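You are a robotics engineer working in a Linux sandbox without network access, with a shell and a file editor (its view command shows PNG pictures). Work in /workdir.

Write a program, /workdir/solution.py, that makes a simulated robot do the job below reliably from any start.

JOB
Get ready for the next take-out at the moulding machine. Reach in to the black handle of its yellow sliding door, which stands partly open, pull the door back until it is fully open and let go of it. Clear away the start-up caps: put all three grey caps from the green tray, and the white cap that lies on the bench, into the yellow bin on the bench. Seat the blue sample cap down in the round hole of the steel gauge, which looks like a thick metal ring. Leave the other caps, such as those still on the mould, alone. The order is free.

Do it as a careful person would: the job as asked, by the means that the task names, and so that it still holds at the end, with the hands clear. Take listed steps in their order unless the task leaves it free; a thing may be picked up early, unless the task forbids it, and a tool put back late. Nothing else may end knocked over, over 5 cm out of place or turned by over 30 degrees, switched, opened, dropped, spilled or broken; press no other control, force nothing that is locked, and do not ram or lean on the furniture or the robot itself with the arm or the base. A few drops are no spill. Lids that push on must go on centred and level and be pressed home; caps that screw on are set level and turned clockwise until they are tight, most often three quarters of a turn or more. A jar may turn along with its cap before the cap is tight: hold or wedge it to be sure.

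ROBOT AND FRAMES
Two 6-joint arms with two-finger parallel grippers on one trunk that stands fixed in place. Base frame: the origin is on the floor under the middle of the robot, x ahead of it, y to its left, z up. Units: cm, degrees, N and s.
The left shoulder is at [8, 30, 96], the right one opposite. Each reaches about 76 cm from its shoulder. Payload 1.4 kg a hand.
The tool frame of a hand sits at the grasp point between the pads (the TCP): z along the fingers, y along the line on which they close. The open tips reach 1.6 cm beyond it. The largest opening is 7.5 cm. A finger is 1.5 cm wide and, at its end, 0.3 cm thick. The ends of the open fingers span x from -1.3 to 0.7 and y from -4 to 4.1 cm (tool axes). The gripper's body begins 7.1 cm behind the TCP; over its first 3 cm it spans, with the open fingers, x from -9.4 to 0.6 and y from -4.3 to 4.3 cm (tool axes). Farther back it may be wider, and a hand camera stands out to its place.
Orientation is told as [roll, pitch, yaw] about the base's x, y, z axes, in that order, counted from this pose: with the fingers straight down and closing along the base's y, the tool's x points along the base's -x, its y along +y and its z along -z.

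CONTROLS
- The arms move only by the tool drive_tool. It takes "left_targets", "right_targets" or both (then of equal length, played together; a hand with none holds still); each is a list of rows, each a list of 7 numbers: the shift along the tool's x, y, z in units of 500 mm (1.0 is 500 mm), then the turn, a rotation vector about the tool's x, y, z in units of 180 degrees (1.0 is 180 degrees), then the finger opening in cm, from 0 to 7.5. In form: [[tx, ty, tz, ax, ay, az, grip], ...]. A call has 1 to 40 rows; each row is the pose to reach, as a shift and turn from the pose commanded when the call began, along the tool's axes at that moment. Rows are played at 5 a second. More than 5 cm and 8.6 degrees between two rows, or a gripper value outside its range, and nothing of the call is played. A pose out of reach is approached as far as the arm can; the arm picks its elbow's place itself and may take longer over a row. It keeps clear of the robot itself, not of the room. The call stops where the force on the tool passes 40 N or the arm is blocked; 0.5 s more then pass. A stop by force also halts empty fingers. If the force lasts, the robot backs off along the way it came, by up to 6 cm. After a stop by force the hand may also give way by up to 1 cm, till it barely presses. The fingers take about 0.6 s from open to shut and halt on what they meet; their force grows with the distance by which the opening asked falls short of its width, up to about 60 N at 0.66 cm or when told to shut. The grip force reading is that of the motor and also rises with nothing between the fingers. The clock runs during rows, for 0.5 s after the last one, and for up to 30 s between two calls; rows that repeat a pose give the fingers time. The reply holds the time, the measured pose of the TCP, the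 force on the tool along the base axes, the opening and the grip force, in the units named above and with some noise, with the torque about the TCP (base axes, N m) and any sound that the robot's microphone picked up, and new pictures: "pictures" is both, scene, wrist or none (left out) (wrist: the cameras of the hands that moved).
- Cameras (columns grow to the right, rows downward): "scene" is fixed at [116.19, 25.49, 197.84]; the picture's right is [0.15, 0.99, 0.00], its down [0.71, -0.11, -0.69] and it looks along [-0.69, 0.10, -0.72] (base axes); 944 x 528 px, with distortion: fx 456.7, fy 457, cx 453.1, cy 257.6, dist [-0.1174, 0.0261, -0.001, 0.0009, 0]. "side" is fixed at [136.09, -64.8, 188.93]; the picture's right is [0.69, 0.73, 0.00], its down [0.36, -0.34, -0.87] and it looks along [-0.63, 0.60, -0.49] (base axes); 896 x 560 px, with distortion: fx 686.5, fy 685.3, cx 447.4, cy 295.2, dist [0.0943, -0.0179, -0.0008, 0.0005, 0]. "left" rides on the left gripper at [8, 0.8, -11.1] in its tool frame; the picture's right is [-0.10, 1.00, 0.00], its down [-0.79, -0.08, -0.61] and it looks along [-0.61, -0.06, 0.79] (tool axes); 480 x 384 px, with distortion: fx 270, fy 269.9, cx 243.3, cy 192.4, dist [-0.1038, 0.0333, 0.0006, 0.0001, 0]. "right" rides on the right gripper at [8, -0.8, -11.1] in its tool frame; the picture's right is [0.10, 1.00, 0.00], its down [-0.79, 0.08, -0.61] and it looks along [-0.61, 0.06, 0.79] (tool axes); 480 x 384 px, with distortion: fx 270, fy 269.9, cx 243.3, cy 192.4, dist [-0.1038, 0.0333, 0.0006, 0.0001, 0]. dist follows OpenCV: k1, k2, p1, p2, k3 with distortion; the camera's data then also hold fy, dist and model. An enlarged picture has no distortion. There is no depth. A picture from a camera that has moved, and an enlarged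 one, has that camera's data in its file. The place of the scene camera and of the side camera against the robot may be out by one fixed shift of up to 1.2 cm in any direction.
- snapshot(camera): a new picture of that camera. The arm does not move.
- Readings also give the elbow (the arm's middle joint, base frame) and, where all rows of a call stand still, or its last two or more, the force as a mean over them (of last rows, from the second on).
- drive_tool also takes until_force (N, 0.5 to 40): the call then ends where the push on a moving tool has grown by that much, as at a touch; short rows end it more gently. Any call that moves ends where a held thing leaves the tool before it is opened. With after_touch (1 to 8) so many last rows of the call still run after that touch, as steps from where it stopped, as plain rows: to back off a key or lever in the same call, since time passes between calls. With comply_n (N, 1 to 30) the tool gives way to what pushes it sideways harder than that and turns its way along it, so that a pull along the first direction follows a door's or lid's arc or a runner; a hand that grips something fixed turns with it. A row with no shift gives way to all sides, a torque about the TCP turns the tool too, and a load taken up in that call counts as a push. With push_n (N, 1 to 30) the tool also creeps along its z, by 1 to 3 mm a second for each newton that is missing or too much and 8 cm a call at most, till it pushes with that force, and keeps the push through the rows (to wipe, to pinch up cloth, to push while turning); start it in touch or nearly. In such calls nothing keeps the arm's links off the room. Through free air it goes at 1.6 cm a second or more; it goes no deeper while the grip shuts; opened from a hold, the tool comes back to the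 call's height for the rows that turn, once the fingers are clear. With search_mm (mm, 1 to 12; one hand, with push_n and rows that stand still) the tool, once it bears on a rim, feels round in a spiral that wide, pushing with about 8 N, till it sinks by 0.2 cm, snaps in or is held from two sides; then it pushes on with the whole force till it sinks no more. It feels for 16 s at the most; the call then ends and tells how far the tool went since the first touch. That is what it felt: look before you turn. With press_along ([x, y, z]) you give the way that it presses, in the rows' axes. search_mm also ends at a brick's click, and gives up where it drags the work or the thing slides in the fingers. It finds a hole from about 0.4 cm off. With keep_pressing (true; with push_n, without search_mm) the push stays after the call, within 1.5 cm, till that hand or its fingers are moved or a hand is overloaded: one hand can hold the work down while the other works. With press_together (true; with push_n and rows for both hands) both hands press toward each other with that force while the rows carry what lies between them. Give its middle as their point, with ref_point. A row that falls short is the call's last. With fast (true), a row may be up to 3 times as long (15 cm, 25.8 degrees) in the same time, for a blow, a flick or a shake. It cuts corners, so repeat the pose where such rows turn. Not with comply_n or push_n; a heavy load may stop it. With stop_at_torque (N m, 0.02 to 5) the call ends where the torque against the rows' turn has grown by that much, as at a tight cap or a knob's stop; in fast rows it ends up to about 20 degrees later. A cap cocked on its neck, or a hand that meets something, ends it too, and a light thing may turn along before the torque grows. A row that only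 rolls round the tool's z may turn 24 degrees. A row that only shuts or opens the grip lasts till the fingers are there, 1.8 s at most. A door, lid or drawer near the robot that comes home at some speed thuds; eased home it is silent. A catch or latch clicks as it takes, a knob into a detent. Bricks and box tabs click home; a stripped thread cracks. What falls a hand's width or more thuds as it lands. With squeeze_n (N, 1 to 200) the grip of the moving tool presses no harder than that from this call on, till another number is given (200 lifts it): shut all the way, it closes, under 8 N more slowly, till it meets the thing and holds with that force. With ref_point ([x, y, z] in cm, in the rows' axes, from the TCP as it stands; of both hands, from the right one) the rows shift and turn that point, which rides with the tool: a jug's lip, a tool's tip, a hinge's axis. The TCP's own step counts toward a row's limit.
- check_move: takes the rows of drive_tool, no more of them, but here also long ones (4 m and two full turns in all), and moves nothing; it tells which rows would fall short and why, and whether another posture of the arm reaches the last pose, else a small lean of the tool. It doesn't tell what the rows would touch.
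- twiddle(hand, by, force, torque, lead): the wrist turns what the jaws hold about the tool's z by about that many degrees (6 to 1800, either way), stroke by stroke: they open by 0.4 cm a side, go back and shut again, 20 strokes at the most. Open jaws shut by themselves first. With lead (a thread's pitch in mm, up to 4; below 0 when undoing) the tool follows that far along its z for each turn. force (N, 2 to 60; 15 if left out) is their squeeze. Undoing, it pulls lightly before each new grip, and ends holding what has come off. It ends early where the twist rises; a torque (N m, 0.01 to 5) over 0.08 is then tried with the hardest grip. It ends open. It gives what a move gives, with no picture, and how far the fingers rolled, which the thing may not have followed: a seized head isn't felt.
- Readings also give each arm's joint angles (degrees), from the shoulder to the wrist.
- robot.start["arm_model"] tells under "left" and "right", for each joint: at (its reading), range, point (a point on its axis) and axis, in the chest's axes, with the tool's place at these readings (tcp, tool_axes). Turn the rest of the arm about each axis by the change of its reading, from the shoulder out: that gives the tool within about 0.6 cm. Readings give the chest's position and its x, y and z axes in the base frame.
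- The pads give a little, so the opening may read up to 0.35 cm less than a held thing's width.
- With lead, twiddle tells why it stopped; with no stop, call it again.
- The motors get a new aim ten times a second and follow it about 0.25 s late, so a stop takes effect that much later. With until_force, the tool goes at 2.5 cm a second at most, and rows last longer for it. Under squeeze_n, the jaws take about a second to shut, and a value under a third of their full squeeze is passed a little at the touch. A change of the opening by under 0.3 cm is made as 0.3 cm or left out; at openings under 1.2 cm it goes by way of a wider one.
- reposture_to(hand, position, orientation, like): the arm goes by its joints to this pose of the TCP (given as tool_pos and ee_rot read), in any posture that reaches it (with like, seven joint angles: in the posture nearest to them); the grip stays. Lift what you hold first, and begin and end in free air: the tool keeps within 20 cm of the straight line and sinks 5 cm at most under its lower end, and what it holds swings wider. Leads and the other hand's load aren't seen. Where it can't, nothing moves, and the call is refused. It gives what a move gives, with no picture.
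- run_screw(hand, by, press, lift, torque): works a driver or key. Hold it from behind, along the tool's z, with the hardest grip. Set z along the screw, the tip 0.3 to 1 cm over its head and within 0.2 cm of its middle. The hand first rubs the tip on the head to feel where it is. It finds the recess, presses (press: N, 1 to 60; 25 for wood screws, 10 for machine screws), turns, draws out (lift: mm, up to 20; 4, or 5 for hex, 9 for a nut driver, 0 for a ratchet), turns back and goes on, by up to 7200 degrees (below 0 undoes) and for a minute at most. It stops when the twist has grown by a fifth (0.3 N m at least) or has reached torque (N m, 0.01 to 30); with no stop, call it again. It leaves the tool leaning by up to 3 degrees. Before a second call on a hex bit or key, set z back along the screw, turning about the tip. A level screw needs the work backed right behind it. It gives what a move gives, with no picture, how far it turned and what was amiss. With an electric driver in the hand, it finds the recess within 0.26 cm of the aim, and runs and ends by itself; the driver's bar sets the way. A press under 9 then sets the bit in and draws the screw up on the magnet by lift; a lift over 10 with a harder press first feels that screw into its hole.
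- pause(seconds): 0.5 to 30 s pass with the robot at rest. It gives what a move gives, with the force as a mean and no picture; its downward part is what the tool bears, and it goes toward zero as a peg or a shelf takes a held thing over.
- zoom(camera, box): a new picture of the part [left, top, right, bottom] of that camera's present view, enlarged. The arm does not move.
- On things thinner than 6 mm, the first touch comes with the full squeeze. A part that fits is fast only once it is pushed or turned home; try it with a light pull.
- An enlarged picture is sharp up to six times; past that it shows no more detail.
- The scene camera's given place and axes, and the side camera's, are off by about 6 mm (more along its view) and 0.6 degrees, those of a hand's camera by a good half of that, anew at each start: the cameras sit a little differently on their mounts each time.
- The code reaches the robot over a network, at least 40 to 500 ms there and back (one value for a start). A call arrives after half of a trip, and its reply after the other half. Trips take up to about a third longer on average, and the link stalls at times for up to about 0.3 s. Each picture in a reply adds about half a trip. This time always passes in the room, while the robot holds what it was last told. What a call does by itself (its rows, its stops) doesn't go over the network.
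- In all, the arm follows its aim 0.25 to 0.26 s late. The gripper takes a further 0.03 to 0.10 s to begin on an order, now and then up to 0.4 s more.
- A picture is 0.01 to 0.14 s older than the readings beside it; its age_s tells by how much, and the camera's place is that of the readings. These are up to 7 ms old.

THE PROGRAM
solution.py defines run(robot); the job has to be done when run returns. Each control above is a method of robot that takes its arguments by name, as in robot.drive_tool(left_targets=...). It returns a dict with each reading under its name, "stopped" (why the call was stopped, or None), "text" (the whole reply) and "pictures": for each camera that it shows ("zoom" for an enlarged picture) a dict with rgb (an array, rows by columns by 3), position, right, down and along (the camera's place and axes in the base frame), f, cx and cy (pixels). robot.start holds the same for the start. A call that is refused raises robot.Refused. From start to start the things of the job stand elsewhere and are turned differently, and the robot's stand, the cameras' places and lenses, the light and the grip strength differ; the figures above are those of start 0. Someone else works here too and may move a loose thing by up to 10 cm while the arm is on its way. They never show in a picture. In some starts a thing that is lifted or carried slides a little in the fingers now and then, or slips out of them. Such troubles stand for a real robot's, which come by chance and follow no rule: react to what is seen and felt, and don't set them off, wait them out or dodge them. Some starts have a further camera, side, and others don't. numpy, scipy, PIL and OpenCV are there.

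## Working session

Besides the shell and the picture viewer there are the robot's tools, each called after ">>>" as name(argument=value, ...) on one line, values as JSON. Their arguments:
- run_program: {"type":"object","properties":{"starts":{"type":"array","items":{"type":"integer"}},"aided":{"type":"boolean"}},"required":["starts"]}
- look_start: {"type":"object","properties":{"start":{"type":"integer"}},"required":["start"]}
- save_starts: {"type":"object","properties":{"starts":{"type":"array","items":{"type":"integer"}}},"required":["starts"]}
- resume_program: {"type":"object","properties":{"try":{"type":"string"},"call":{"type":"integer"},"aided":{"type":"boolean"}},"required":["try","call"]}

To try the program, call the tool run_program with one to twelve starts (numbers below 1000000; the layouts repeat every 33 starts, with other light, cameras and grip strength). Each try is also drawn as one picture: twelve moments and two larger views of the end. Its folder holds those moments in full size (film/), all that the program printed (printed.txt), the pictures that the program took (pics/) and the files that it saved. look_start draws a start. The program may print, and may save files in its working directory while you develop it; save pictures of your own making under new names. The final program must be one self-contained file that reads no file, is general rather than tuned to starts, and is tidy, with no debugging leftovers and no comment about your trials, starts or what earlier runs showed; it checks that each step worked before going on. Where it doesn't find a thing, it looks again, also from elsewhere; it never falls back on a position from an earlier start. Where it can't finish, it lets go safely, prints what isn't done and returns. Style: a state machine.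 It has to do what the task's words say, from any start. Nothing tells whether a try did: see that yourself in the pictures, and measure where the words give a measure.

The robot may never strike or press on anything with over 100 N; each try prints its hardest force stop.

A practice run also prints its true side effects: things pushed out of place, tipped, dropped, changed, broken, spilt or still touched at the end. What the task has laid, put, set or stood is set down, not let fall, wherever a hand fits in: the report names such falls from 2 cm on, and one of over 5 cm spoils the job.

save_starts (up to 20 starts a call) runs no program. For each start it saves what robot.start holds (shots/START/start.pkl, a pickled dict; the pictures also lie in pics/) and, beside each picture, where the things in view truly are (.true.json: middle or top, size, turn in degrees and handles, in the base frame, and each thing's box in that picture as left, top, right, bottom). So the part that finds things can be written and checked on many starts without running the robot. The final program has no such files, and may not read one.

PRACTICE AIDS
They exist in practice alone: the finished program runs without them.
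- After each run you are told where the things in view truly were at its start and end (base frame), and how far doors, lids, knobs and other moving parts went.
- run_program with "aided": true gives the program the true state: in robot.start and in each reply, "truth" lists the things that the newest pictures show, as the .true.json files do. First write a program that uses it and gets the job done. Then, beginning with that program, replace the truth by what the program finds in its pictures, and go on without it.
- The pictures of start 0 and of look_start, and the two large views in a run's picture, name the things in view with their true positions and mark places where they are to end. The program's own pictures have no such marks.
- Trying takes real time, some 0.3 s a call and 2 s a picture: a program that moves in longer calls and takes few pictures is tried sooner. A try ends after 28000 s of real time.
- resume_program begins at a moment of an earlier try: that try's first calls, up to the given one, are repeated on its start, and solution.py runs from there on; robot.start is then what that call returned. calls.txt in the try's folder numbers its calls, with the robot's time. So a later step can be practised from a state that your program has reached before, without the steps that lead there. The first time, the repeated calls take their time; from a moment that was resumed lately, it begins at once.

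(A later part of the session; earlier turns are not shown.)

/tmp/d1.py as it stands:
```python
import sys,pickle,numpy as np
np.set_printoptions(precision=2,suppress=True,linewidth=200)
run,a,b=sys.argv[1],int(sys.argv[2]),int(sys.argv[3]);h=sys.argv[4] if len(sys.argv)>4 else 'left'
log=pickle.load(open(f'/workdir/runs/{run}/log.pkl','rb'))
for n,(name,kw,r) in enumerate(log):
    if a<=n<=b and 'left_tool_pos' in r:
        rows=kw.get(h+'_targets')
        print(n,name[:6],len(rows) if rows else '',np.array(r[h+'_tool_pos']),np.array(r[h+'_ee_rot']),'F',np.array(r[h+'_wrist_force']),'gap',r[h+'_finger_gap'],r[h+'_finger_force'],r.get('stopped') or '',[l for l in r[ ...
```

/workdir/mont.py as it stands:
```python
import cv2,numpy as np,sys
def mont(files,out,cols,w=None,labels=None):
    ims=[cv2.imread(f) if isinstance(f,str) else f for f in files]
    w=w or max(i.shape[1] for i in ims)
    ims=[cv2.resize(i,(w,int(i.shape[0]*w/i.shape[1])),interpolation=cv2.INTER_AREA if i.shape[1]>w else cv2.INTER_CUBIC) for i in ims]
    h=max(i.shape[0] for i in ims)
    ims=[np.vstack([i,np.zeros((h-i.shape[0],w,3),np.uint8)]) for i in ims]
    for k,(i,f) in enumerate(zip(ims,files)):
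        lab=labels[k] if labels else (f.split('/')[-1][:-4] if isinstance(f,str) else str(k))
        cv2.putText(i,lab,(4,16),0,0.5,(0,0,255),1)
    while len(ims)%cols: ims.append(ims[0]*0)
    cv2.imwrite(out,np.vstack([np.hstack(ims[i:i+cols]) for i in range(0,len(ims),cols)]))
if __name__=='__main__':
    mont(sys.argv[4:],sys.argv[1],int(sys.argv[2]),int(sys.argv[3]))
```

>>> run_program(starts=[1,9,22,25,28,19], aided=true)

```text
start 1: the program ran to its end; ended at 396 s after 205 calls; force stops 2, the hardest at 41 N; side effects: safety door is still touched; picture: runs/017_start1/film.png
truly, at the start (base frame, cm): yellow safety door middle [6.4, 55.6, 151.0], slid to 50.0 (shut 0.0, open 82.0); ribbed cap middle [47.0, 25.6, 75.7], turned 0.0 degrees; yellow regrind bin middle [60.9, -8.5, 79.0], turned 60.0 degrees; ribbed cap middle [53.5, 25.9, 75.7], turned 40.0 degrees; ribbed cap middle [47.2, 19.1, 75.7], turned 80.0 degrees; ribbed cap middle [49.9, 35.5, 75.3], turned 180.0 degrees; bore of the cup gauge top [59.0, 39.1, 74.4], turned 0.0 degrees; ribbed cap middle [38.5, -11.9, 75.3], turned -171.0 degrees; green cap tray middle [57.0, 20.1, 75.7], turned 0.0 degrees; cup gauge middle [59.0, 39.1, 75.0], turned 0.0 degrees; left bench drawer middle [65.0, -6.7, 61.6], slid to 0.0 (shut 0.0, open 36.0)
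truly, at the end (base frame, cm): yellow safety door middle [-25.5, 55.6, 151.0], slid to 81.93 (shut 0.0, open 82.0); ribbed cap middle [60.6, -8.1, 75.7], turned -31.0 degrees; yellow regrind bin middle [61.0, -8.8, 79.0], turned 60.0 degrees; ribbed cap middle [63.5, -3.2, 75.7], turned 10.0 degrees; ribbed cap middle [57.9, -14.5, 75.7], turned 106.0 degrees; ribbed cap middle [59.0, 39.1, 75.8], turned -106.0 degrees; bore of the cup gauge top [59.0, 39.1, 74.4], turned 0.0 degrees; ribbed cap middle [38.5, -11.9, 75.3], turned -171.0 degrees
truly, parts that move: yellow safety door slides from 0 (shut) to 820 (open) mm: 500 at the start, 500 to 820 on the way, 819.3 at the end; left bench drawer slides from 0 (shut) to 360 (open) mm: 0 at the start, 0 to 0 on the way, 0 at the end; mould cleaner spray button slides from 0 (shut) to 3 (open) mm: -0 at the start, -0 to -0 on the way, -0 at the end
Setback in pick_start_up_cap: no grasp for the cap
Setback in pick_start_up_cap: no grasp for the cap
Setback in pick_start_up_cap: no grasp for the cap
Setback in pick_start_up_cap: no grasp for the cap
Setback in pick_start_up_cap: no grasp for the cap
Setback in pick_start_up_cap: no grasp for the cap
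Setback in pick_start_up_cap: no grasp for the cap
Setback in pick_start_up_cap: no grasp for the cap
Setback in pick_start_up_cap: no grasp for the cap
Setback in insert_sample: the cap does not go into the hole
Setback in pull_door: the handle has slipped from the fingers
Setback in recover: out of reach
Setback in recover: out of reach
Setback in recover: out of reach
Setback in recover: out of reach
Setback in recover: out of reach
Setback in recover: out of reach
Setback in recover: out of reach
Setback in recover: out of reach
Setback in recover: out of reach
Setback in recover: out of reach
Setback in recover: out of reach
Setback in recover: out of reach
Setback in recover: out of reach
Setback in recover: out of reach
Setback in recover: out of reach
Setback in recover: out of reach
Setback in recover: out of reach
Not done: put the three grey caps and the white cap into the bin
Not done: pull the door fully open

start 9: the program ran to its end; ended at 592 s after 273 calls; force stops 3, the hardest at 40 N; side effects: none; picture: runs/017_start9/film.png
truly, at the start (base frame, cm): yellow safety door middle [26.4, 45.6, 151.0], slid to 50.0 (shut 0.0, open 82.0); ribbed cap middle [60.2, 12.5, 75.7], turned 0.0 degrees; yellow regrind bin middle [76.3, -20.8, 79.0], turned -55.0 degrees; ribbed cap middle [66.7, 12.8, 75.7], turned 40.0 degrees; ribbed cap middle [60.4, 6.0, 75.7], turned 80.0 degrees; ribbed cap middle [54.7, 36.2, 75.3], turned 42.0 degrees; bore of the cup gauge top [72.2, 26.0, 74.4], turned 0.0 degrees; ribbed cap middle [57.4, -22.6, 75.3], turned 160.0 degrees; cup gauge middle [72.2, 26.0, 75.0], turned 0.0 degrees; green cap tray middle [70.2, 7.0, 75.7], turned 0.0 degrees
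truly, at the end (base frame, cm): yellow safety door middle [-5.6, 45.6, 151.0], slid to 82.0 (shut 0.0, open 82.0); ribbed cap middle [78.1, -22.8, 75.7], turned 14.0 degrees; yellow regrind bin middle [76.3, -20.8, 79.0], turned -55.0 degrees; ribbed cap middle [72.7, -15.3, 77.5], turned 9.0 degrees; ribbed cap middle [68.4, -18.0, 75.7], turned 106.0 degrees; ribbed cap middle [70.8, 10.3, 75.7], turned -63.0 degrees; bore of the cup gauge top [73.0, 25.2, 74.4], turned -1.0 degrees; ribbed cap middle [79.4, -17.2, 75.7], turned 81.0 degrees
truly, parts that move: yellow safety door slides from 0 (shut) to 820 (open) mm: 500 at the start, 500 to 820 on the way, 820 at the end; left bench drawer slides from 0 (shut) to 360 (open) mm: 0 at the start, 0 to 0 on the way, 0 at the end; mould cleaner spray button slides from 0 (shut) to 3 (open) mm: -0 at the start, -0 to -0 on the way, -0 at the end
Setback in deliver: the hand does not get down into the bin
Setback in insert_sample: the cap does not go into the hole
Setback in insert_sample: the cap does not go into the hole
Setback in insert_sample: the cap does not go into the hole
Setback in insert_sample: the cap does not go into the hole
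Setback in insert_sample: the cap does not go into the hole
Setback in insert_sample: the cap does not go into the hole
Setback in insert_sample: the cap does not go into the hole
Setback in insert_sample: the cap does not go into the hole
Setback in insert_sample: the cap does not go into the hole
Not done: seat the blue cap in the gauge

start 22: the program ran to its end; ended at 451 s after 190 calls; force stops 0; side effects: ribbed cap was let fall 3 cm into its place; picture: runs/017_start22/film.png
truly, at the start (base frame, cm): yellow safety door middle [1.4, 70.6, 151.0], slid to 50.0 (shut 0.0, open 82.0); ribbed cap middle [47.4, 37.5, 75.7], turned 0.0 degrees; yellow regrind bin middle [75.8, 6.1, 79.0], turned 152.0 degrees; ribbed cap middle [53.9, 37.8, 75.7], turned 40.0 degrees; ribbed cap middle [47.6, 31.0, 75.7], turned 80.0 degrees; ribbed cap middle [46.8, 61.3, 75.3], turned 162.0 degrees; bore of the cup gauge top [59.4, 51.0, 74.4], turned 0.0 degrees; ribbed cap middle [41.3, -0.7, 75.3], turned 113.0 degrees; green cap tray middle [57.4, 32.0, 75.7], turned 0.0 degrees; cup gauge middle [59.4, 51.0, 75.0], turned 0.0 degrees; left bench drawer middle [60.0, 8.3, 61.6], slid to 0.0 (shut 0.0, open 36.0)
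truly, at the end (base frame, cm): yellow safety door middle [-30.6, 70.6, 151.0], slid to 82.0 (shut 0.0, open 82.0); ribbed cap middle [70.8, 4.4, 75.7], turned 45.0 degrees; yellow regrind bin middle [75.8, 6.1, 79.0], turned 153.0 degrees; ribbed cap middle [76.8, 3.3, 75.7], turned 110.0 degrees; ribbed cap middle [77.7, 10.1, 75.7], turned 11.0 degrees; ribbed cap middle [59.4, 51.0, 75.8], turned 100.0 degrees; bore of the cup gauge top [59.4, 51.0, 74.4], turned 0.0 degrees; ribbed cap middle [76.7, 8.0, 78.3], turned 124.0 degrees
truly, parts that move: yellow safety door slides from 0 (shut) to 820 (open) mm: 500 at the start, 500 to 820 on the way, 820 at the end; left bench drawer slides from 0 (shut) to 360 (open) mm: 0 at the start, 0 to 0 on the way, 0 at the end; mould cleaner spray button slides from 0 (shut) to 3 (open) mm: -0 at the start, -0 to -0 on the way, -0 at the end; bench scale tare button slides from 0 (shut) to 2 (open) mm: -0 at the start, -0 to -0 on the way, -0 at the end; right bench drawer slides from 0 (shut) to 360 (open) mm: 0 at the start, 0 to 0 on the way, 0 at the end
Setback in deliver: the hand does not get down into the bin
Setback in deliver: the hand does not get down into the bin
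Setback in deliver: the hand does not get down into the bin
Setback in deliver: the hand does not get down into the bin
Setback in deliver: the hand does not get down into the bin
Setback in deliver: the hand does not get down into the bin
Setback in deliver: the hand does not get down into the bin

start 25: the program ran to its end; ended at 339 s after 161 calls; force stops 0; side effects: none; picture: runs/017_start25/film.png
truly, at the start (base frame, cm): yellow safety door middle [26.4, 45.6, 151.0], slid to 50.0 (shut 0.0, open 82.0); ribbed cap middle [56.4, 12.5, 75.7], turned 0.0 degrees; yellow regrind bin middle [74.9, -23.4, 79.0], turned 8.0 degrees; ribbed cap middle [62.9, 12.8, 75.7], turned 40.0 degrees; ribbed cap middle [56.6, 6.0, 75.7], turned 80.0 degrees; ribbed cap middle [64.7, 35.7, 75.3], turned -86.0 degrees; bore of the cup gauge top [68.4, 26.0, 74.4], turned 0.0 degrees; ribbed cap middle [57.7, -17.7, 75.3], turned 162.0 degrees; cup gauge middle [68.4, 26.0, 75.0], turned 0.0 degrees; green cap tray middle [66.4, 7.0, 75.7], turned 0.0 degrees
truly, at the end (base frame, cm): yellow safety door middle [-5.6, 45.6, 151.0], slid to 82.0 (shut 0.0, open 82.0); ribbed cap middle [81.4, -24.4, 75.7], turned 87.0 degrees; yellow regrind bin middle [74.9, -23.4, 79.0], turned 8.0 degrees; ribbed cap middle [71.7, -20.1, 75.7], turned 51.0 degrees; ribbed cap middle [73.4, -26.0, 75.7], turned 49.0 degrees; ribbed cap middle [64.7, 35.7, 75.3], turned -86.0 degrees; bore of the cup gauge top [68.4, 26.0, 74.4], turned 0.0 degrees; ribbed cap middle [78.8, -18.1, 75.7], turned 105.0 degrees
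truly, parts that move: yellow safety door slides from 0 (shut) to 820 (open) mm: 500 at the start, 500 to 820 on the way, 820 at the end; left bench drawer slides from 0 (shut) to 360 (open) mm: 0 at the start, 0 to 0 on the way, 0 at the end; bench scale tare button slides from 0 (shut) to 2 (open) mm: -0 at the start, -0 to -0 on the way, -0 at the end
Setback in pick_sample: no grasp for the cap where it is now
Setback in pick_sample: no grasp for the cap where it is now
Setback in pick_sample: no grasp for the cap where it is now
Setback in pick_sample: no grasp for the cap where it is now
Setback in pick_sample: no grasp for the cap where it is now
Setback in pick_sample: no grasp for the cap where it is now
Setback in pick_sample: no grasp for the cap where it is now
Setback in pick_sample: no grasp for the cap where it is now
Setback in pick_sample: no grasp for the cap where it is now
Setback in grip_handle: the fingers have missed the handle
Not done: seat the blue cap in the gauge

start 28: the program ran to its end; ended at 495 s after 225 calls; force stops 0; side effects: none; picture: runs/017_start28/film.png
truly, at the start (base frame, cm): yellow safety door middle [21.4, 60.6, 151.0], slid to 50.0 (shut 0.0, open 82.0); ribbed cap middle [51.5, 27.5, 75.7], turned 0.0 degrees; yellow regrind bin middle [64.8, -5.4, 79.0], turned 3.0 degrees; ribbed cap middle [58.0, 27.8, 75.7], turned 40.0 degrees; ribbed cap middle [51.7, 21.0, 75.7], turned 80.0 degrees; ribbed cap middle [49.2, 45.6, 75.3], turned 13.0 degrees; bore of the cup gauge top [63.5, 41.0, 74.4], turned 0.0 degrees; ribbed cap middle [47.8, 4.2, 75.3], turned 66.0 degrees; green cap tray middle [61.5, 22.0, 75.7], turned 0.0 degrees; cup gauge middle [63.5, 41.0, 75.0], turned 0.0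 degrees
truly, at the end (base frame, cm): yellow safety door middle [-10.6, 60.6, 151.0], slid to 82.0 (shut 0.0, open 82.0); ribbed cap middle [63.1, -9.2, 75.7], turned -6.0 degrees; yellow regrind bin middle [64.8, -5.4, 79.0], turned 3.0 degrees; ribbed cap middle [60.6, -3.3, 75.7], turned 55.0 degrees; ribbed cap middle [68.3, -4.0, 75.7], turned 36.0 degrees; ribbed cap middle [63.3, 27.1, 75.7], turned -11.0 degrees; bore of the cup gauge top [63.5, 41.0, 74.4], turned 0.0 degrees; ribbed cap middle [58.3, -8.7, 77.2], turned -5.0 degrees
truly, parts that move: yellow safety door slides from 0 (shut) to 820 (open) mm: 500 at the start, 500 to 820 on the way, 820 at the end; left bench drawer slides from 0 (shut) to 360 (open) mm: 0 at the start, 0 to 0 on the way, 0 at the end
Setback in pick_start_up_cap: no grasp for the cap where it is now
Setback in insert_sample: out of reach
Setback in insert_sample: out of reach
Setback in insert_sample: out of reach
Setback in insert_sample: out of reach
Setback in insert_sample: out of reach
Setback in insert_sample: out of reach
Setback in insert_sample: out of reach
Setback in offer_sample: no way into the gauge
Setback in insert_sample: out of reach
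Not done: seat the blue cap in the gauge

start 19: the program ran to its end; ended at 389 s after 187 calls; force stops 0; side effects: none; picture: runs/017_start19/film.png
truly, at the start (base frame, cm): yellow safety door middle [1.4, 70.6, 151.0], slid to 50.0 (shut 0.0, open 82.0); ribbed cap middle [36.7, 37.5, 75.7], turned 0.0 degrees; yellow regrind bin middle [64.3, 3.2, 79.0], turned -132.0 degrees; ribbed cap middle [43.2, 37.8, 75.7], turned 40.0 degrees; ribbed cap middle [36.9, 31.0, 75.7], turned 80.0 degrees; ribbed cap middle [34.5, 54.1, 75.3], turned 24.0 degrees; bore of the cup gauge top [48.7, 51.0, 74.4], turned 0.0 degrees; ribbed cap middle [40.9, 9.8, 75.3], turned -29.0 degrees; green cap tray middle [46.7, 32.0, 75.7], turned 0.0 degrees; cup gauge middle [48.7, 51.0, 75.0], turned 0.0 degrees; left bench drawer middle [60.0, 8.3, 61.6], slid to 0.0 (shut 0.0, open 36.0)
truly, at the end (base frame, cm): yellow safety door middle [-30.6, 70.6, 151.0], slid to 82.0 (shut 0.0, open 82.0); ribbed cap middle [72.2, 1.8, 75.7], turned -46.0 degrees; yellow regrind bin middle [66.4, 1.1, 79.0], turned -125.0 degrees; ribbed cap middle [59.5, -1.8, 75.7], turned 81.0 degrees; ribbed cap middle [68.3, 7.7, 75.7], turned 44.0 degrees; ribbed cap middle [48.7, 51.0, 75.8], turned 19.0 degrees; bore of the cup gauge top [48.7, 51.0, 74.4], turned 0.0 degrees; ribbed cap middle [66.6, -2.9, 75.7], turned 15.0 degrees; green cap tray middle [46.7, 32.0, 75.7], turned 0.0 degrees
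truly, parts that move: yellow safety door slides from 0 (shut) to 820 (open) mm: 500 at the start, 500 to 820 on the way, 820 at the end; left bench drawer slides from 0 (shut) to 360 (open) mm: 0 at the start, 0 to 0 on the way, 0 at the end; bench scale tare button slides from 0 (shut) to 2 (open) mm: -0 at the start, -0 to -0 on the way, -0 at the end
Setback in deliver: the hand does not get down into the bin
Setback in deliver: the hand does not get down into the bin
Setback in check_sample: the cap is not seated
Setback in pick_sample: no grasp for the cap where it is now
Setback in pick_sample: no grasp for the cap where it is now
Setback in pick_sample: no grasp for the cap where it is now
Setback in pick_sample: no grasp for the cap where it is now
Setback in pick_sample: no grasp for the cap where it is now
Setback in pick_sample: no grasp for the cap where it is now
Setback in pick_sample: no grasp for the cap where it is now
Setback in pick_sample: no grasp for the cap where it is now
Not done: seat the blue cap in the gauge
```

```bash
cd /workdir; tail -qn1 runs/017*/trace.txt; cat > tr.sh <<'EOF'
#!/bin/bash
# tr.sh run from to : compact trace
awk -v a=${2:-0} -v b=${3:-9999} '$1>=a && $1<=b' /workdir/runs/$1/trace.txt | sed -E 's/ (tra|bin|gau|blu|pla)\([-0-9.]+,[-0-9.]+\)/ \1/g; s/ +/ /g; s/\| lost \[\]//' | cut -c1-${4:-190}
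EOF
chmod +x tr.sh; ./tr.sh 017_start1 60 175 | grep -v "^[0-9]* [0-9]* recover"
```

```text
205   396 end, real 675 s cpu 60
187   388 end, real 706 s cpu 80
190   449 end, real 769 s cpu 80
161   338 end, real 544 s cpu 71
225   492 end, real 923 s cpu 97
273   589 end, real 1222 s cpu 81
 60 160 look bin  inbin 1
 60 160 pick_start_up_cap left
 62 166 look tra blu gau pla*(49.6,35.2)err(-0.31,-0.26)  inbin 1
 62 166 SETBACK no grasp for the cap [50.11 33.92 91.04] gap 1.51
 62 166 recover left
 64 171 pick_start_up_cap left
 66 173 look tra blu gau pla*(49.6,35.3)err(-0.35,-0.24)  inbin 1
 66 173 SETBACK no grasp for the cap [49.73 34.62 90.09] gap 3.01
 66 173 recover left
 67 175 pick_start_up_cap left
 69 177 look tra blu gau pla*(49.6,35.3)err(-0.33,-0.24)  inbin 1
 69 177 SETBACK no grasp for the cap [49.23 34.64 90.34] gap 3.01
 69 177 recover left
 70 179 pick_start_up_cap left
 72 181 look tra blu gau pla*(49.6,35.3)err(-0.34,-0.22)  inbin 1
 72 181 SETBACK no grasp for the cap [49.66 34.75 89.92] gap 3.01
 72 181 recover left
 73 183 pick_start_up_cap left
 75 184 look tra blu gau pla*(49.6,35.3)err(-0.30,-0.24)  inbin 1
 75 184 SETBACK no grasp for the cap [49.24 34.64 89.87] gap 3.01
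 75 184 recover left
 76 187 pick_start_up_cap left
 78 189 look tra blu gau pla*(49.5,35.3)err(-0.35,-0.23)  inbin 1
 78 189 SETBACK no grasp for the cap [49.57 34.63 89.73] gap 3.01
 78 189 recover left
 79 191 pick_start_up_cap left
 81 192 look tra blu gau pla*(49.6,35.3)err(-0.30,-0.24)  inbin 1
 81 192 SETBACK no grasp for the cap [49.41 34.67 89.77] gap 3.01
 81 192 recover left
 82 195 pick_start_up_cap left
 84 197 look tra blu gau pla*(49.6,35.3)err(-0.34,-0.23)  inbin 1
 84 197 SETBACK no grasp for the cap [49.29 34.68 89.81] gap 3.01
 84 197 recover left
 85 199 pick_start_up_cap left
 87 201 look tra blu gau pla*(49.6,35.3)err(-0.31,-0.23)  inbin 1
 87 201 SETBACK no grasp for the cap [49.37 34.72 90.08] gap 3.01
 87 201 recover left
 88 204 pick_sample left
 90 205 look tra blu*(49.6,35.3)err(-0.27,-0.25) gau pla  inbin 1
 92 210 look tra blu*(49.8,35.3)err(-0.15,-0.18) gau pla  inbin 1
 97 221 offer_sample left
 99 225 look tra gau*(60.5,39.1)err(1.47,-0.01)  inbin 1 held True [0.14 0.03 1.78] tilt 4
101 228 look tra gau*(60.4,39.4)err(1.42,0.32)  inbin 1 held True [0.32 0.03 2.18] tilt 18
101 228 blue-gauge [-0.19 -0.95 4.02] tilt 18.5 true [ 0.3 -1. 3.3] 15 gauge [59.0, 39.1, 75.0] F [ 5.7 1.1 -0.7]
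101 228 insert_sample left
103 231 look tra gau*(60.4,39.4)err(0.85,0.75)  inbin 1 held True [0.28 0.02 2.24] tilt 18
103 231 blue-gauge [ 0.16 -0.32 3.49] tilt 18.1 true [ 0.6 -0.4 2.7] 15 gauge [59.0, 39.1, 75.0] F [ 3. 0. -0.9]
107 240 look tra gau*(60.6,39.3)err(0.73,-0.44)  inbin 1 held True [0.26 0.03 2.3 ] tilt 3
107 240 blue-gauge [0.63 0.67 2.13] tilt 2.9 true [0.9 0.6 1.7] 3 gauge [59.0, 39.1, 75.0] F [-9.4 -0.9 5. ]
107 240 SETBACK the cap does not go into the hole [60.79 39.73 80.06] gap 5.62
109 246 offer_sample left
111 248 look tra gau*(60.9,38.5)err(1.91,-0.59)  inbin 1 held True [0.24 0.03 2.31] tilt 2
113 251 look tra gau*(60.5,39.2)err(0.83,1.17)  inbin 1 held True [0.24 0.02 2.32] tilt 18
113 251 blue-gauge [ 0.35 -0.86 5.64] tilt 17.5 true [ 0.7 -1.1 5.2] 14 gauge [59.0, 39.1, 75.0] F [-0.3 -1.2 -0.1]
113 251 insert_sample left
115 255 look tra gau*(60.3,39.3)err(0.92,0.68)  inbin 1 held True [0.23 0.02 2.34] tilt 18
115 255 blue-gauge [ 0.23 -0.44 3.15] tilt 18.0 true [ 0.4 -0.5 2.8] 14 gauge [59.0, 39.1, 75.0] F [-2.5 -1.5 1. ]
119 264 look tra gau*(60.5,39.4)err(1.47,0.26)  inbin 1 held True [0.2 0.03 2.36] tilt 2
119 264 blue-gauge [-0.07 -0.05 0.85] tilt 1.9 true [0. 0. 0.4] 4 gauge [59.0, 39.1, 75.0] F [-8.9 -0.8 1.8]
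119 264 release left [59.98 39.13 78.83] [24, 15, -1] gap 5.62 cap z 76.50 tilt 2
122 271 check_sample left
123 271 look tra blu  inbin 1
123 271 blue-gauge [1.32 0.07 1.74] tilt 4.8 true [0. 0. 0.1] 0 gauge [59.0, 39.1, 75.0] F [-5.6 -0.6 -1.2]
125 274 look tra gau*(58.7,38.6)err(-0.28,-0.55) blu  inbin 1
125 274 blue-gauge [-0.01 0.01 -0.43] tilt 4.8 true [0. 0. 0.1] 0 gauge [59.0, 39.1, 75.0] F [13.9 2.5 0.9]
125 274 grip_handle left
131 289 pull_door left
167 341 ! stopped in row 3 (left hand): the force on the tool passed its limit at 41 N (the readings are from after the stop); the commanded pose is now the measured one 
171 349 ! stopped in row 3 (left hand): the held thing left the tool; the commanded pose is now the measured one 
171 349 SETBACK the handle has slipped from the fingers [ 17.64 50.15 123.75] gap 0.0
173 352 SETBACK out of reach [ 16.29 51.31 123.66] gap 6.41
175 356 SETBACK out of reach [ 16.16 51.4 123.78] gap 6.46
```

```bash
cd /workdir && ./tr.sh 017_start1 0 60 | grep -v "^[0-9]* [0-9]* recover" | cut -c1-150; o=runs/017_start1/ov; ls $o | tr '\n' ' '; python3 mont.py v/a.png 3 480 $o/060.jpg $o/062.jpg $o/092.jpg $o/099.jpg $o/101.jpg $o/103.jpg $o/119.jpg $o/123.jpg $o/125.jpg
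```

```text
 0 0 look tra bin blu pla pla pla pla  inbin 0
 0 0 look tra bin blu pla pla pla pla gau  inbin 0
 0 0 look bin pla  inbin 0
 0 0 look tra bin blu pla pla pla gau  inbin 0
 0 0 find_door right
 5 18 pick_start_up_cap left
 7 25 look tra bin blu pla pla*(53.7,25.8)err(0.19,-0.09) pla gau pla  inbin 0
 9 29 look tra bin blu pla pla*(53.7,25.6)err(0.20,-0.25) pla gau pla  inbin 0
 13 38 deliver left
 15 44 look bin*(60.9,-9.8)err(-0.02,-1.27)  inbin 0 held True [-0.01 2.67 1.49] tilt 13
 17 49 look bin*(61.1,-9.4)err(0.22,-0.91)  inbin 0 held True [-0.04 2.68 1.51] tilt 30
 19 55 ! stopped in row 3 (left hand): the force on the tool passed its limit at 40 N (the readings are from after the stop); the commanded pose is no
 19 55 release left [62.45 -5.98 78.08] [-30, 40, -3] gap 0.32 cap z 76.82 tilt 25
 22 61 look bin  inbin 0
 22 61 pick_start_up_cap left
 25 70 look tra bin blu pla*(47.0,19.0)err(-0.18,-0.11) pla gau pla  inbin 0
 27 74 look tra pla*(47.2,18.8)err(-0.04,-0.29) pla pla  inbin 0
 32 86 deliver left
 34 91 look bin*(60.5,-10.2)err(-0.44,-1.71)  inbin 0 held True [-0.2 -2.69 1.42] tilt 16
 37 97 look bin*(60.5,-10.6)err(-0.43,-2.09)  inbin 0 held True [-0.23 -2.68 1.42] tilt 36
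 38 102 release left [ 58.25 -13.38 77.88] [-30, 45, -3] gap 0.34 cap z 77.17 tilt 33
 41 108 look bin  inbin 0
 41 108 pick_start_up_cap left
 43 118 look tra bin blu pla*(46.8,25.4)err(-0.19,-0.16) gau pla  inbin 0
 45 123 look tra bin blu pla*(47.1,25.4)err(0.09,-0.20) gau pla  inbin 0
 49 132 deliver left
 51 138 look bin*(60.9,-9.8)err(-0.16,-0.87)  inbin 1 held True [0.52 2.65 1.62] tilt 8
 53 144 look bin*(60.1,-9.8)err(-1.01,-0.88)  inbin 1 held True [0.48 2.64 1.7 ] tilt 11
 55 147 look bin*(60.4,-9.9)err(-0.66,-1.02)  inbin 1 held True [0.47 2.65 1.72] tilt 10
 57 154 release left [ 59.28 -11.68 77.35] [-40, 42, -1] gap 0.31 cap z 75.71 tilt 4
 60 160 look bin  inbin 1
 60 160 pick_start_up_cap left
000_0.jpg 000_1.jpg 000_2.jpg 000_3.jpg 007.jpg 009.jpg 015.jpg 017.jpg 022.jpg 025.jpg 027.jpg 034.jpg 037.jpg 041.jpg 043.jpg 045.jpg 051.jpg 053.jpg 055.jpg 060.jpg 062.jpg 066.jpg 069.jpg 072.jpg 075.jpg 078.jpg 081.jpg 084.jpg 087.jpg 090.jpg 092.jpg 099.jpg 101.jpg 103.jpg 107.jpg 111.jpg 113.jpg 115.jpg 119.jpg 123.jpg 125.jpg 
```

View /workdir/v/a.png

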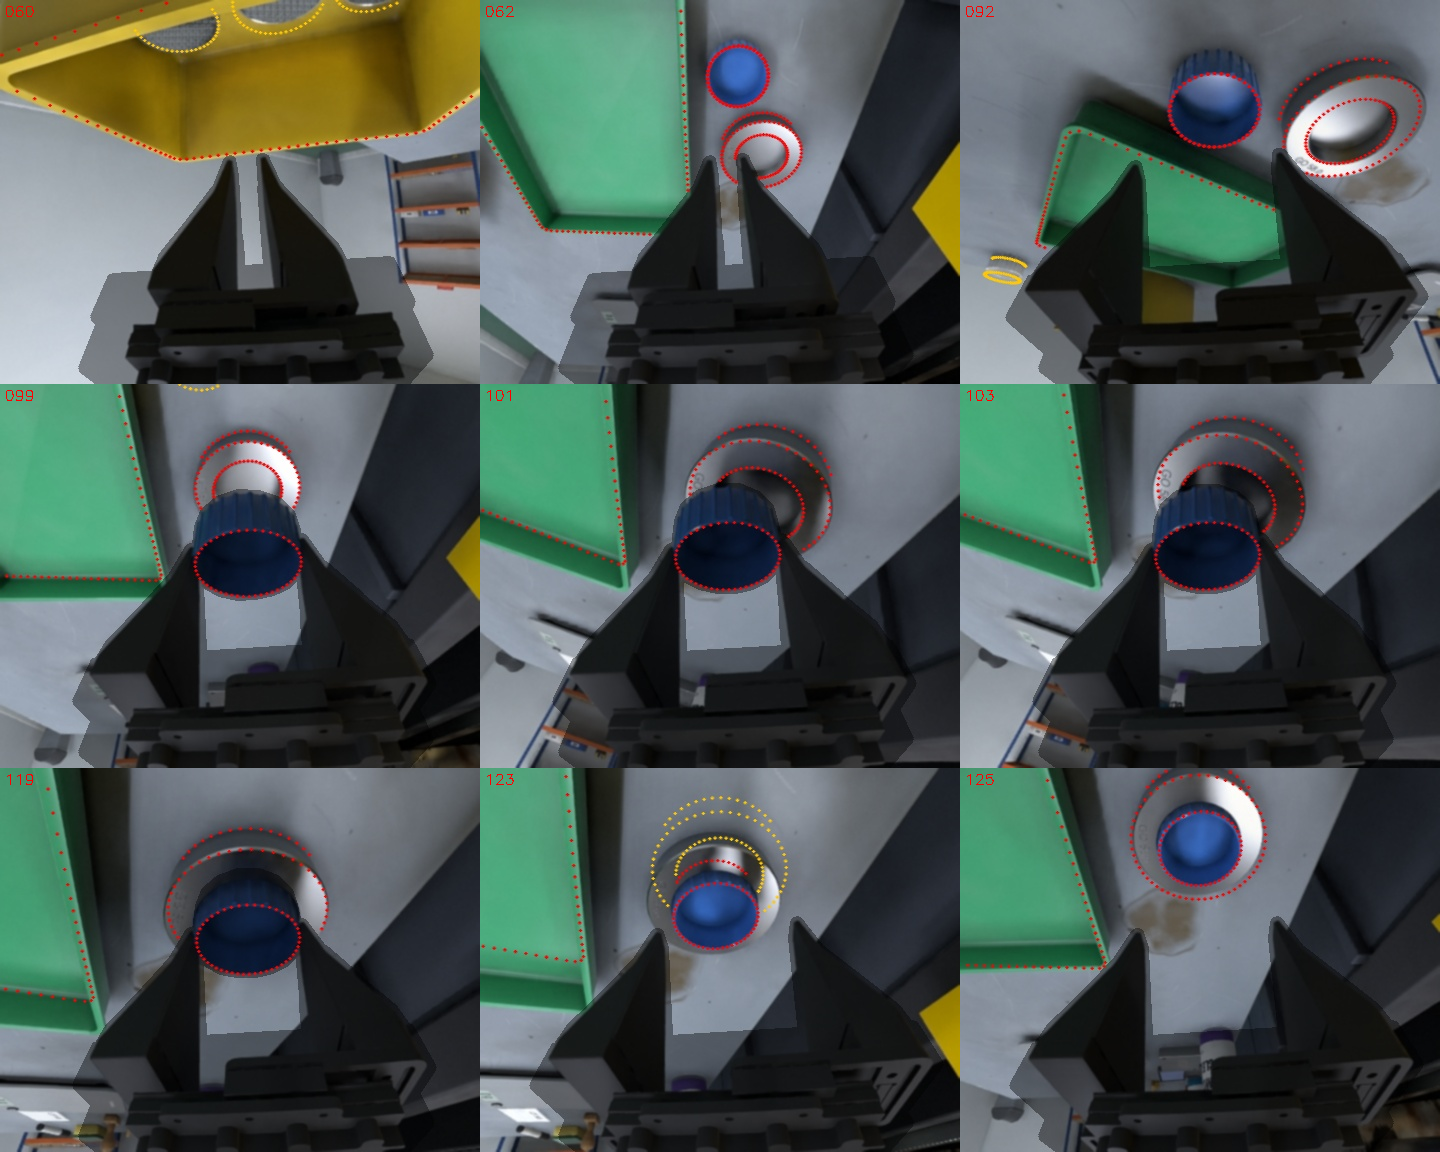

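```bash
cd /workdir && ./tr.sh 017_start9 0 273 | grep -v "^[0-9]* [0-9]* recover" | grep -E "SETBACK|release|!|blue-gauge|set_aside|bin\*" | cut -c1-160 | head -60; python3 /tmp/d1.py 017_start1 131 174 | awk 'NR<5||NR>27' | cut -c1-150
```

```text
 12 34 set_aside left
 16 44 release left [ 55.41 -10.03 76.76] [-49, 38, 0] gap 0.36 cap z 75.66 tilt 2
 29 81 look tra bin*(76.5,-20.9)err(0.18,-0.07)  inbin 0 held True [0.02 2.68 0.89] tilt 4
 31 86 look bin*(75.8,-21.4)err(-0.48,-0.63)  inbin 0 held True [0.05 2.68 0.82] tilt 26
 33 89 look bin*(75.7,-20.9)err(-0.63,-0.12) gau  inbin 0 held True [0.05 2.69 0.82] tilt 23
 34 93 release right [ 73.64 -18.32 77.49] [34, 49, -5] gap 0.4 cap z 76.67 tilt 19
 48 127 look tra bin*(76.1,-20.5)err(-0.24,0.35)  inbin 0 held True [0.3 2.74 0.8 ] tilt 11
 50 133 look bin*(76.9,-20.6)err(0.64,0.23)  inbin 0 held True [0.3 2.65 0.8 ] tilt 22
 52 135 look bin*(76.6,-20.7)err(0.29,0.09)  inbin 0 held True [0.51 2.53 1.02] tilt 19
 54 138 look bin*(76.6,-21.1)err(0.27,-0.32)  inbin 0 held True [0.56 2.39 0.97] tilt 14
 56 144 release right [ 77.88 -22.61 79.33] [31, 53, -26] gap 0.49 cap z 77.36 tilt 13
 70 176 look tra bin*(76.1,-20.2)err(-0.19,0.61)  inbin 1 held True [0.15 2.71 1.15] tilt 4
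 72 181 look tra bin*(76.0,-20.5)err(-0.32,0.34) gau  inbin 1 held True [0.24 2.69 0.99] tilt 16
 74 188 ! stopped in row 4 (right hand): the force on the tool passed its limit at 40 N (the readings are from after the stop); the commanded pose is now the me
 74 188 release right [ 73.09 -18.05 79.05] [32, 47, -5] gap 0.36 cap z 77.99 tilt 9
 87 219 look tra bin*(75.9,-20.1)err(-0.45,0.71)  inbin 1 held True [-0.04 -2.72 1.02] tilt 16
 91 231 SETBACK the hand does not get down into the bin [ 77.88 -13.72 81.73] gap 0.35
 95 241 look tra bin*(76.3,-20.1)err(-0.04,0.67)  inbin 2 held True [-0.05 -2.74 1.09] tilt 13
 98 252 release right [ 78.63 -14.81 81.57] [-43, 41, 51] gap 0.35 cap z 78.88 tilt 51
115 298 blue-gauge [-0.24 0.12 4.76] tilt 17.3 true [-0.5 0.3 4.4] 20 gauge [72.2, 26.0, 75.0] F [ 6.8 -0.2 -1.2]
117 300 blue-gauge [-0.18 0.3 3.56] tilt 17.8 true [-0.1 0.4 3.1] 21 gauge [72.2, 26.0, 75.0] F [-0.5 0.3 1.7]
121 309 blue-gauge [0.21 0.02 1.81] tilt 2.6 true [0.3 0.1 1.5] 11 gauge [72.6, 25.8, 75.0] F [-8.6 0.2 5.3]
121 309 SETBACK the cap does not go into the hole [71.99 26.3 78.65] gap 5.64
127 320 blue-gauge [-0.44 0.18 5.04] tilt 17.9 true [-0.2 0.3 4.7] 20 gauge [72.6, 25.8, 75.0] F [ 7.1 0.5 -1. ]
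129 323 blue-gauge [0.02 0.1 3.71] tilt 18.7 true [0.4 0.2 3.3] 21 gauge [72.6, 25.8, 75.0] F [-5.8 0.7 1.3]
133 332 blue-gauge [ 0.72 -0.17 1.96] tilt 2.1 true [ 1.1 -0.1 1.6] 11 gauge [72.7, 25.7, 75.0] F [ 1.7 -0.1 3.5]
133 332 SETBACK the cap does not go into the hole [72.88 25.93 78.84] gap 5.64
139 343 blue-gauge [-0.51 0.25 5. ] tilt 18.0 true [0. 0.3 4.6] 19 gauge [72.7, 25.7, 75.0] F [ 5.6 -0.1 -1.7]
141 346 blue-gauge [-0. 0.2 3.63] tilt 17.9 true [0.5 0.3 3.3] 20 gauge [72.7, 25.7, 75.0] F [-7.1 0.6 2. ]
145 354 blue-gauge [ 0.69 -0.12 1.99] tilt 2.8 true [ 1.2 -0.2 1.7] 11 gauge [72.9, 25.5, 75.0] F [-6.3 0.1 4.3]
145 354 SETBACK the cap does not go into the hole [73.2 25.78 78.86] gap 5.64
151 366 blue-gauge [-0.23 0.11 6.14] tilt 16.8 true [0.6 0.1 5.8] 20 gauge [72.9, 25.5, 75.0] F [-0.1 -0.3 0.2]
153 369 blue-gauge [0.18 0.28 3.79] tilt 17.7 true [1.1 0.2 3.5] 22 gauge [72.9, 25.5, 75.0] F [-6.5 1. 2. ]
157 378 blue-gauge [0.7 0.17 2.01] tilt 3.9 true [1.7 0.1 1.7] 12 gauge [73.0, 25.2, 75.0] F [-9.9 0.5 4.3]
157 378 SETBACK the cap does not go into the hole [73.77 25.47 78.87] gap 5.64
163 389 blue-gauge [-0.36 0.18 5.55] tilt 19.3 true [0.8 0. 5.1] 20 gauge [73.0, 25.2, 75.0] F [ 5.6 -0.5 -1.4]
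165 392 blue-gauge [ 0.1 -0.24 3.73] tilt 17.5 true [ 1.4 -0.5 3.4] 20 gauge [73.0, 25.2, 75.0] F [-6.8 0.8 1.9]
169 401 blue-gauge [ 1. -0.45 2.14] tilt 2.5 true [ 2.4 -0.8 1.8] 12 gauge [73.0, 25.2, 75.0] F [-8.2 -0.2 4.4]
169 401 SETBACK the cap does not go into the hole [74.44 24.89 78.98] gap 5.64
175 413 blue-gauge [-0.36 -0.88 5.85] tilt 15.2 true [ 1.2 -0.9 5.4] 20 gauge [73.0, 25.2, 75.0] F [-4.3 -0.3 1.5]
177 415 blue-gauge [ 0.25 -0.5 3.8 ] tilt 20.2 true [ 2.1 -0.5 3.5] 23 gauge [73.0, 25.2, 75.0] F [-0.2 -1.1 1.2]
181 425 blue-gauge [1.01 0.67 2.29] tilt 3.2 true [2.8 0.9 2. ] 12 gauge [73.0, 25.2, 75.0] F [-6.2 0.8 3.9]
181 425 SETBACK the cap does not go into the hole [74.98 26.05 79.15] gap 5.64
187 436 blue-gauge [-0.43 0.1 5.37] tilt 20.4 true [ 1.5 -0.2 5. ] 19 gauge [73.0, 25.2, 75.0] F [ 8. -0.9 1.1]
189 439 blue-gauge [-0.07 -0.19 3.46] tilt 18.4 true [ 2.1 -0.6 3.1] 17 gauge [73.0, 25.2, 75.0] F [-4.1 0.3 1.5]
193 448 blue-gauge [ 0.81 -0.77 2.27] tilt 3.1 true [ 3.1 -1.4 2. ] 12 gauge [73.0, 25.2, 75.0] F [-10.5 0.1 4.8]
193 448 SETBACK the cap does not go into the hole [75.26 24.46 79.17] gap 5.64
199 461 blue-gauge [-0.48 -0.66 5.41] tilt 18.9 true [ 2.2 -0.7 5. ] 20 gauge [73.0, 25.2, 75.0] F [ 0.7 -0.1 2.2]
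201 463 blue-gauge [ 0.01 -0.42 3.28] tilt 18.4 true [ 2.7 -0.5 2.9] 20 gauge [73.0, 25.2, 75.0] F [-7.8 -0.5 1.1]
205 472 blue-gauge [0.91 0.96 2.24] tilt 2.7 true [3.5 1.1 2. ] 11 gauge [73.0, 25.2, 75.0] F [-8.1 2.5 4.5]
205 472 SETBACK the cap does not go into the hole [75.73 26.09 79.15] gap 5.64
211 484 blue-gauge [-0.45 -0.69 5.37] tilt 19.0 true [ 2.2 -0.7 4.9] 20 gauge [73.0, 25.2, 75.0] F [1.2 0.1 2.5]
213 486 blue-gauge [ 0.34 -0.35 3.95] tilt 18.1 true [ 3. -0.3 3.6] 20 gauge [73.0, 25.2, 75.0] F [-3.6 -0.5 2.1]
217 496 blue-gauge [0.98 0.64 2.23] tilt 2.8 true [3.6 0.8 2. ] 12 gauge [73.0, 25.2, 75.0] F [-7.4 0.6 4. ]
217 496 SETBACK the cap does not go into the hole [75.76 25.93 79.11] gap 5.64
219 503 set_aside left
222 510 release left [70.09 11.37 77.65] [-48, 54, 0] gap 5.64 cap z 76.44 tilt 1
261 570 ! stopped in row 3 (left hand): the force on the tool passed its limit at 40 N (the readings are from after the stop); the commanded pose is now the mea
265 576 ! stopped in row 3 (left hand): the force on the tool passed its limit at 40 N (the readings are from after the stop); the commanded pose is now the mea
131 drive_ 5 [ 53.25  50.65 123.52] [-29.9 -85.4  86.9] F [-0.3  0.5  1.3] gap 3.29 32.9  []
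132 drive_ 3 [ 53.19  50.74 123.63] [-35.3 -86.4  91.4] F [10.2  0.1  6.6] gap 3.28 31.5  []
133 drive_ 3 [ 53.15  50.74 123.68] [-43.4 -86.8  98.5] F [13.   2.9  6.7] gap 3.26 30.7  []
134 drive_ 3 [ 53.13  50.7  123.73] [-49.1 -87.  103. ] F [15.2  4.1  6.7] gap 3.24 29.6  []
158 drive_ 3 [ 27.14  50.67 124.09] [-28.2 -88.2  78.4] F [12.1  7.4  4.1] gap 3.22 28.1  []
159 drive_ 3 [ 25.97  50.69 124.12] [-23.7 -88.4  73.3] F [11.5  5.3  5.1] gap 3.22 28.1  []
160 drive_ 3 [ 24.73  50.7  124.14] [-14.3 -88.3  63.3] F [10.9  6.8  3.1] gap 3.2 31.9  []
161 drive_ 3 [ 23.53  50.7  124.16] [ -1.5 -88.3  50. ] F [11.5  6.8  4.2] gap 3.19 31.5  []
162 drive_ 3 [ 22.1   50.69 124.16] [ 14.4 -88.3  33.9] F [11.1  5.4  0.9] gap 3.19 31.6  []
163 drive_ 3 [ 20.84  50.69 124.12] [ 26.5 -88.1  21.6] F [11.8  5.3  3.2] gap 3.19 31.9  []
164 drive_ 3 [ 20.54  50.64 124.11] [ 24.8 -88.2  20. ] F [21.6  9.5  4. ] gap 3.14 29.1  []
165 drive_ 3 [ 20.37  50.62 124.11] [ 16.2 -88.6  26.6] F [23.  11.1  3.7] gap 3.11 32.1  []
166 drive_ 3 [ 20.09  50.5  124.07] [ -1.7 -88.7  42.6] F [30.3 14.4  1.8] gap 3.08 30.8  []
167 drive_ 3 [ 20.53  50.21 123.85] [ 29.8 -88.5   7.5] F [2.7 1.4 1.1] gap 2.99 32.4 stopped in row 3 (left hand): the force on the tool passed its l
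168 drive_ 3 [ 20.33  50.21 123.82] [ 42.5 -88.2  -7.3] F [10.1  5.8  1.5] gap 2.89 31.7  []
169 drive_ 3 [ 20.17  50.26 123.76] [ 53.7 -88.  -20.2] F [15.8  8.4  0.5] gap 2.81 33.0  []
170 drive_ 3 [ 19.91  50.23 123.72] [ 54.2 -87.9 -22.7] F [23.1 11.9  0. ] gap 2.74 29.0  []
171 drive_ 3 [ 17.63  50.22 123.79] [-19.8 -88.5  59.2] F [ 0.7 -0.3 -0.4] gap 0.0 41.9 stopped in row 3 (left hand): the held thing left the tool; th
172 drive_ 1 [ 17.63  50.22 123.79] [-19.8 -88.5  59.2] F [0.3 0.  0.2] gap 0.0 41.3  []
173 drive_ 4 [ 16.27  51.38 123.7 ] [ 23.3 -88.2  21.4] F [-9.1 -1.3 -2.2] gap 6.41 0.1  []
174 drive_ 7 [ 16.13  51.48 123.82] [ 40.3 -88.2   5.3] F [-4.8 -0.3  3.5] gap 6.46 0.0  []
```

```bash
cd /workdir && o=runs/017_start9/ov; python3 mont.py v/a.png 3 480 $(ls $o/*.jpg | awk 'NR>4' | awk 'NR%4==0' | sed -n '1,12p')
```

```text
(no output)
```

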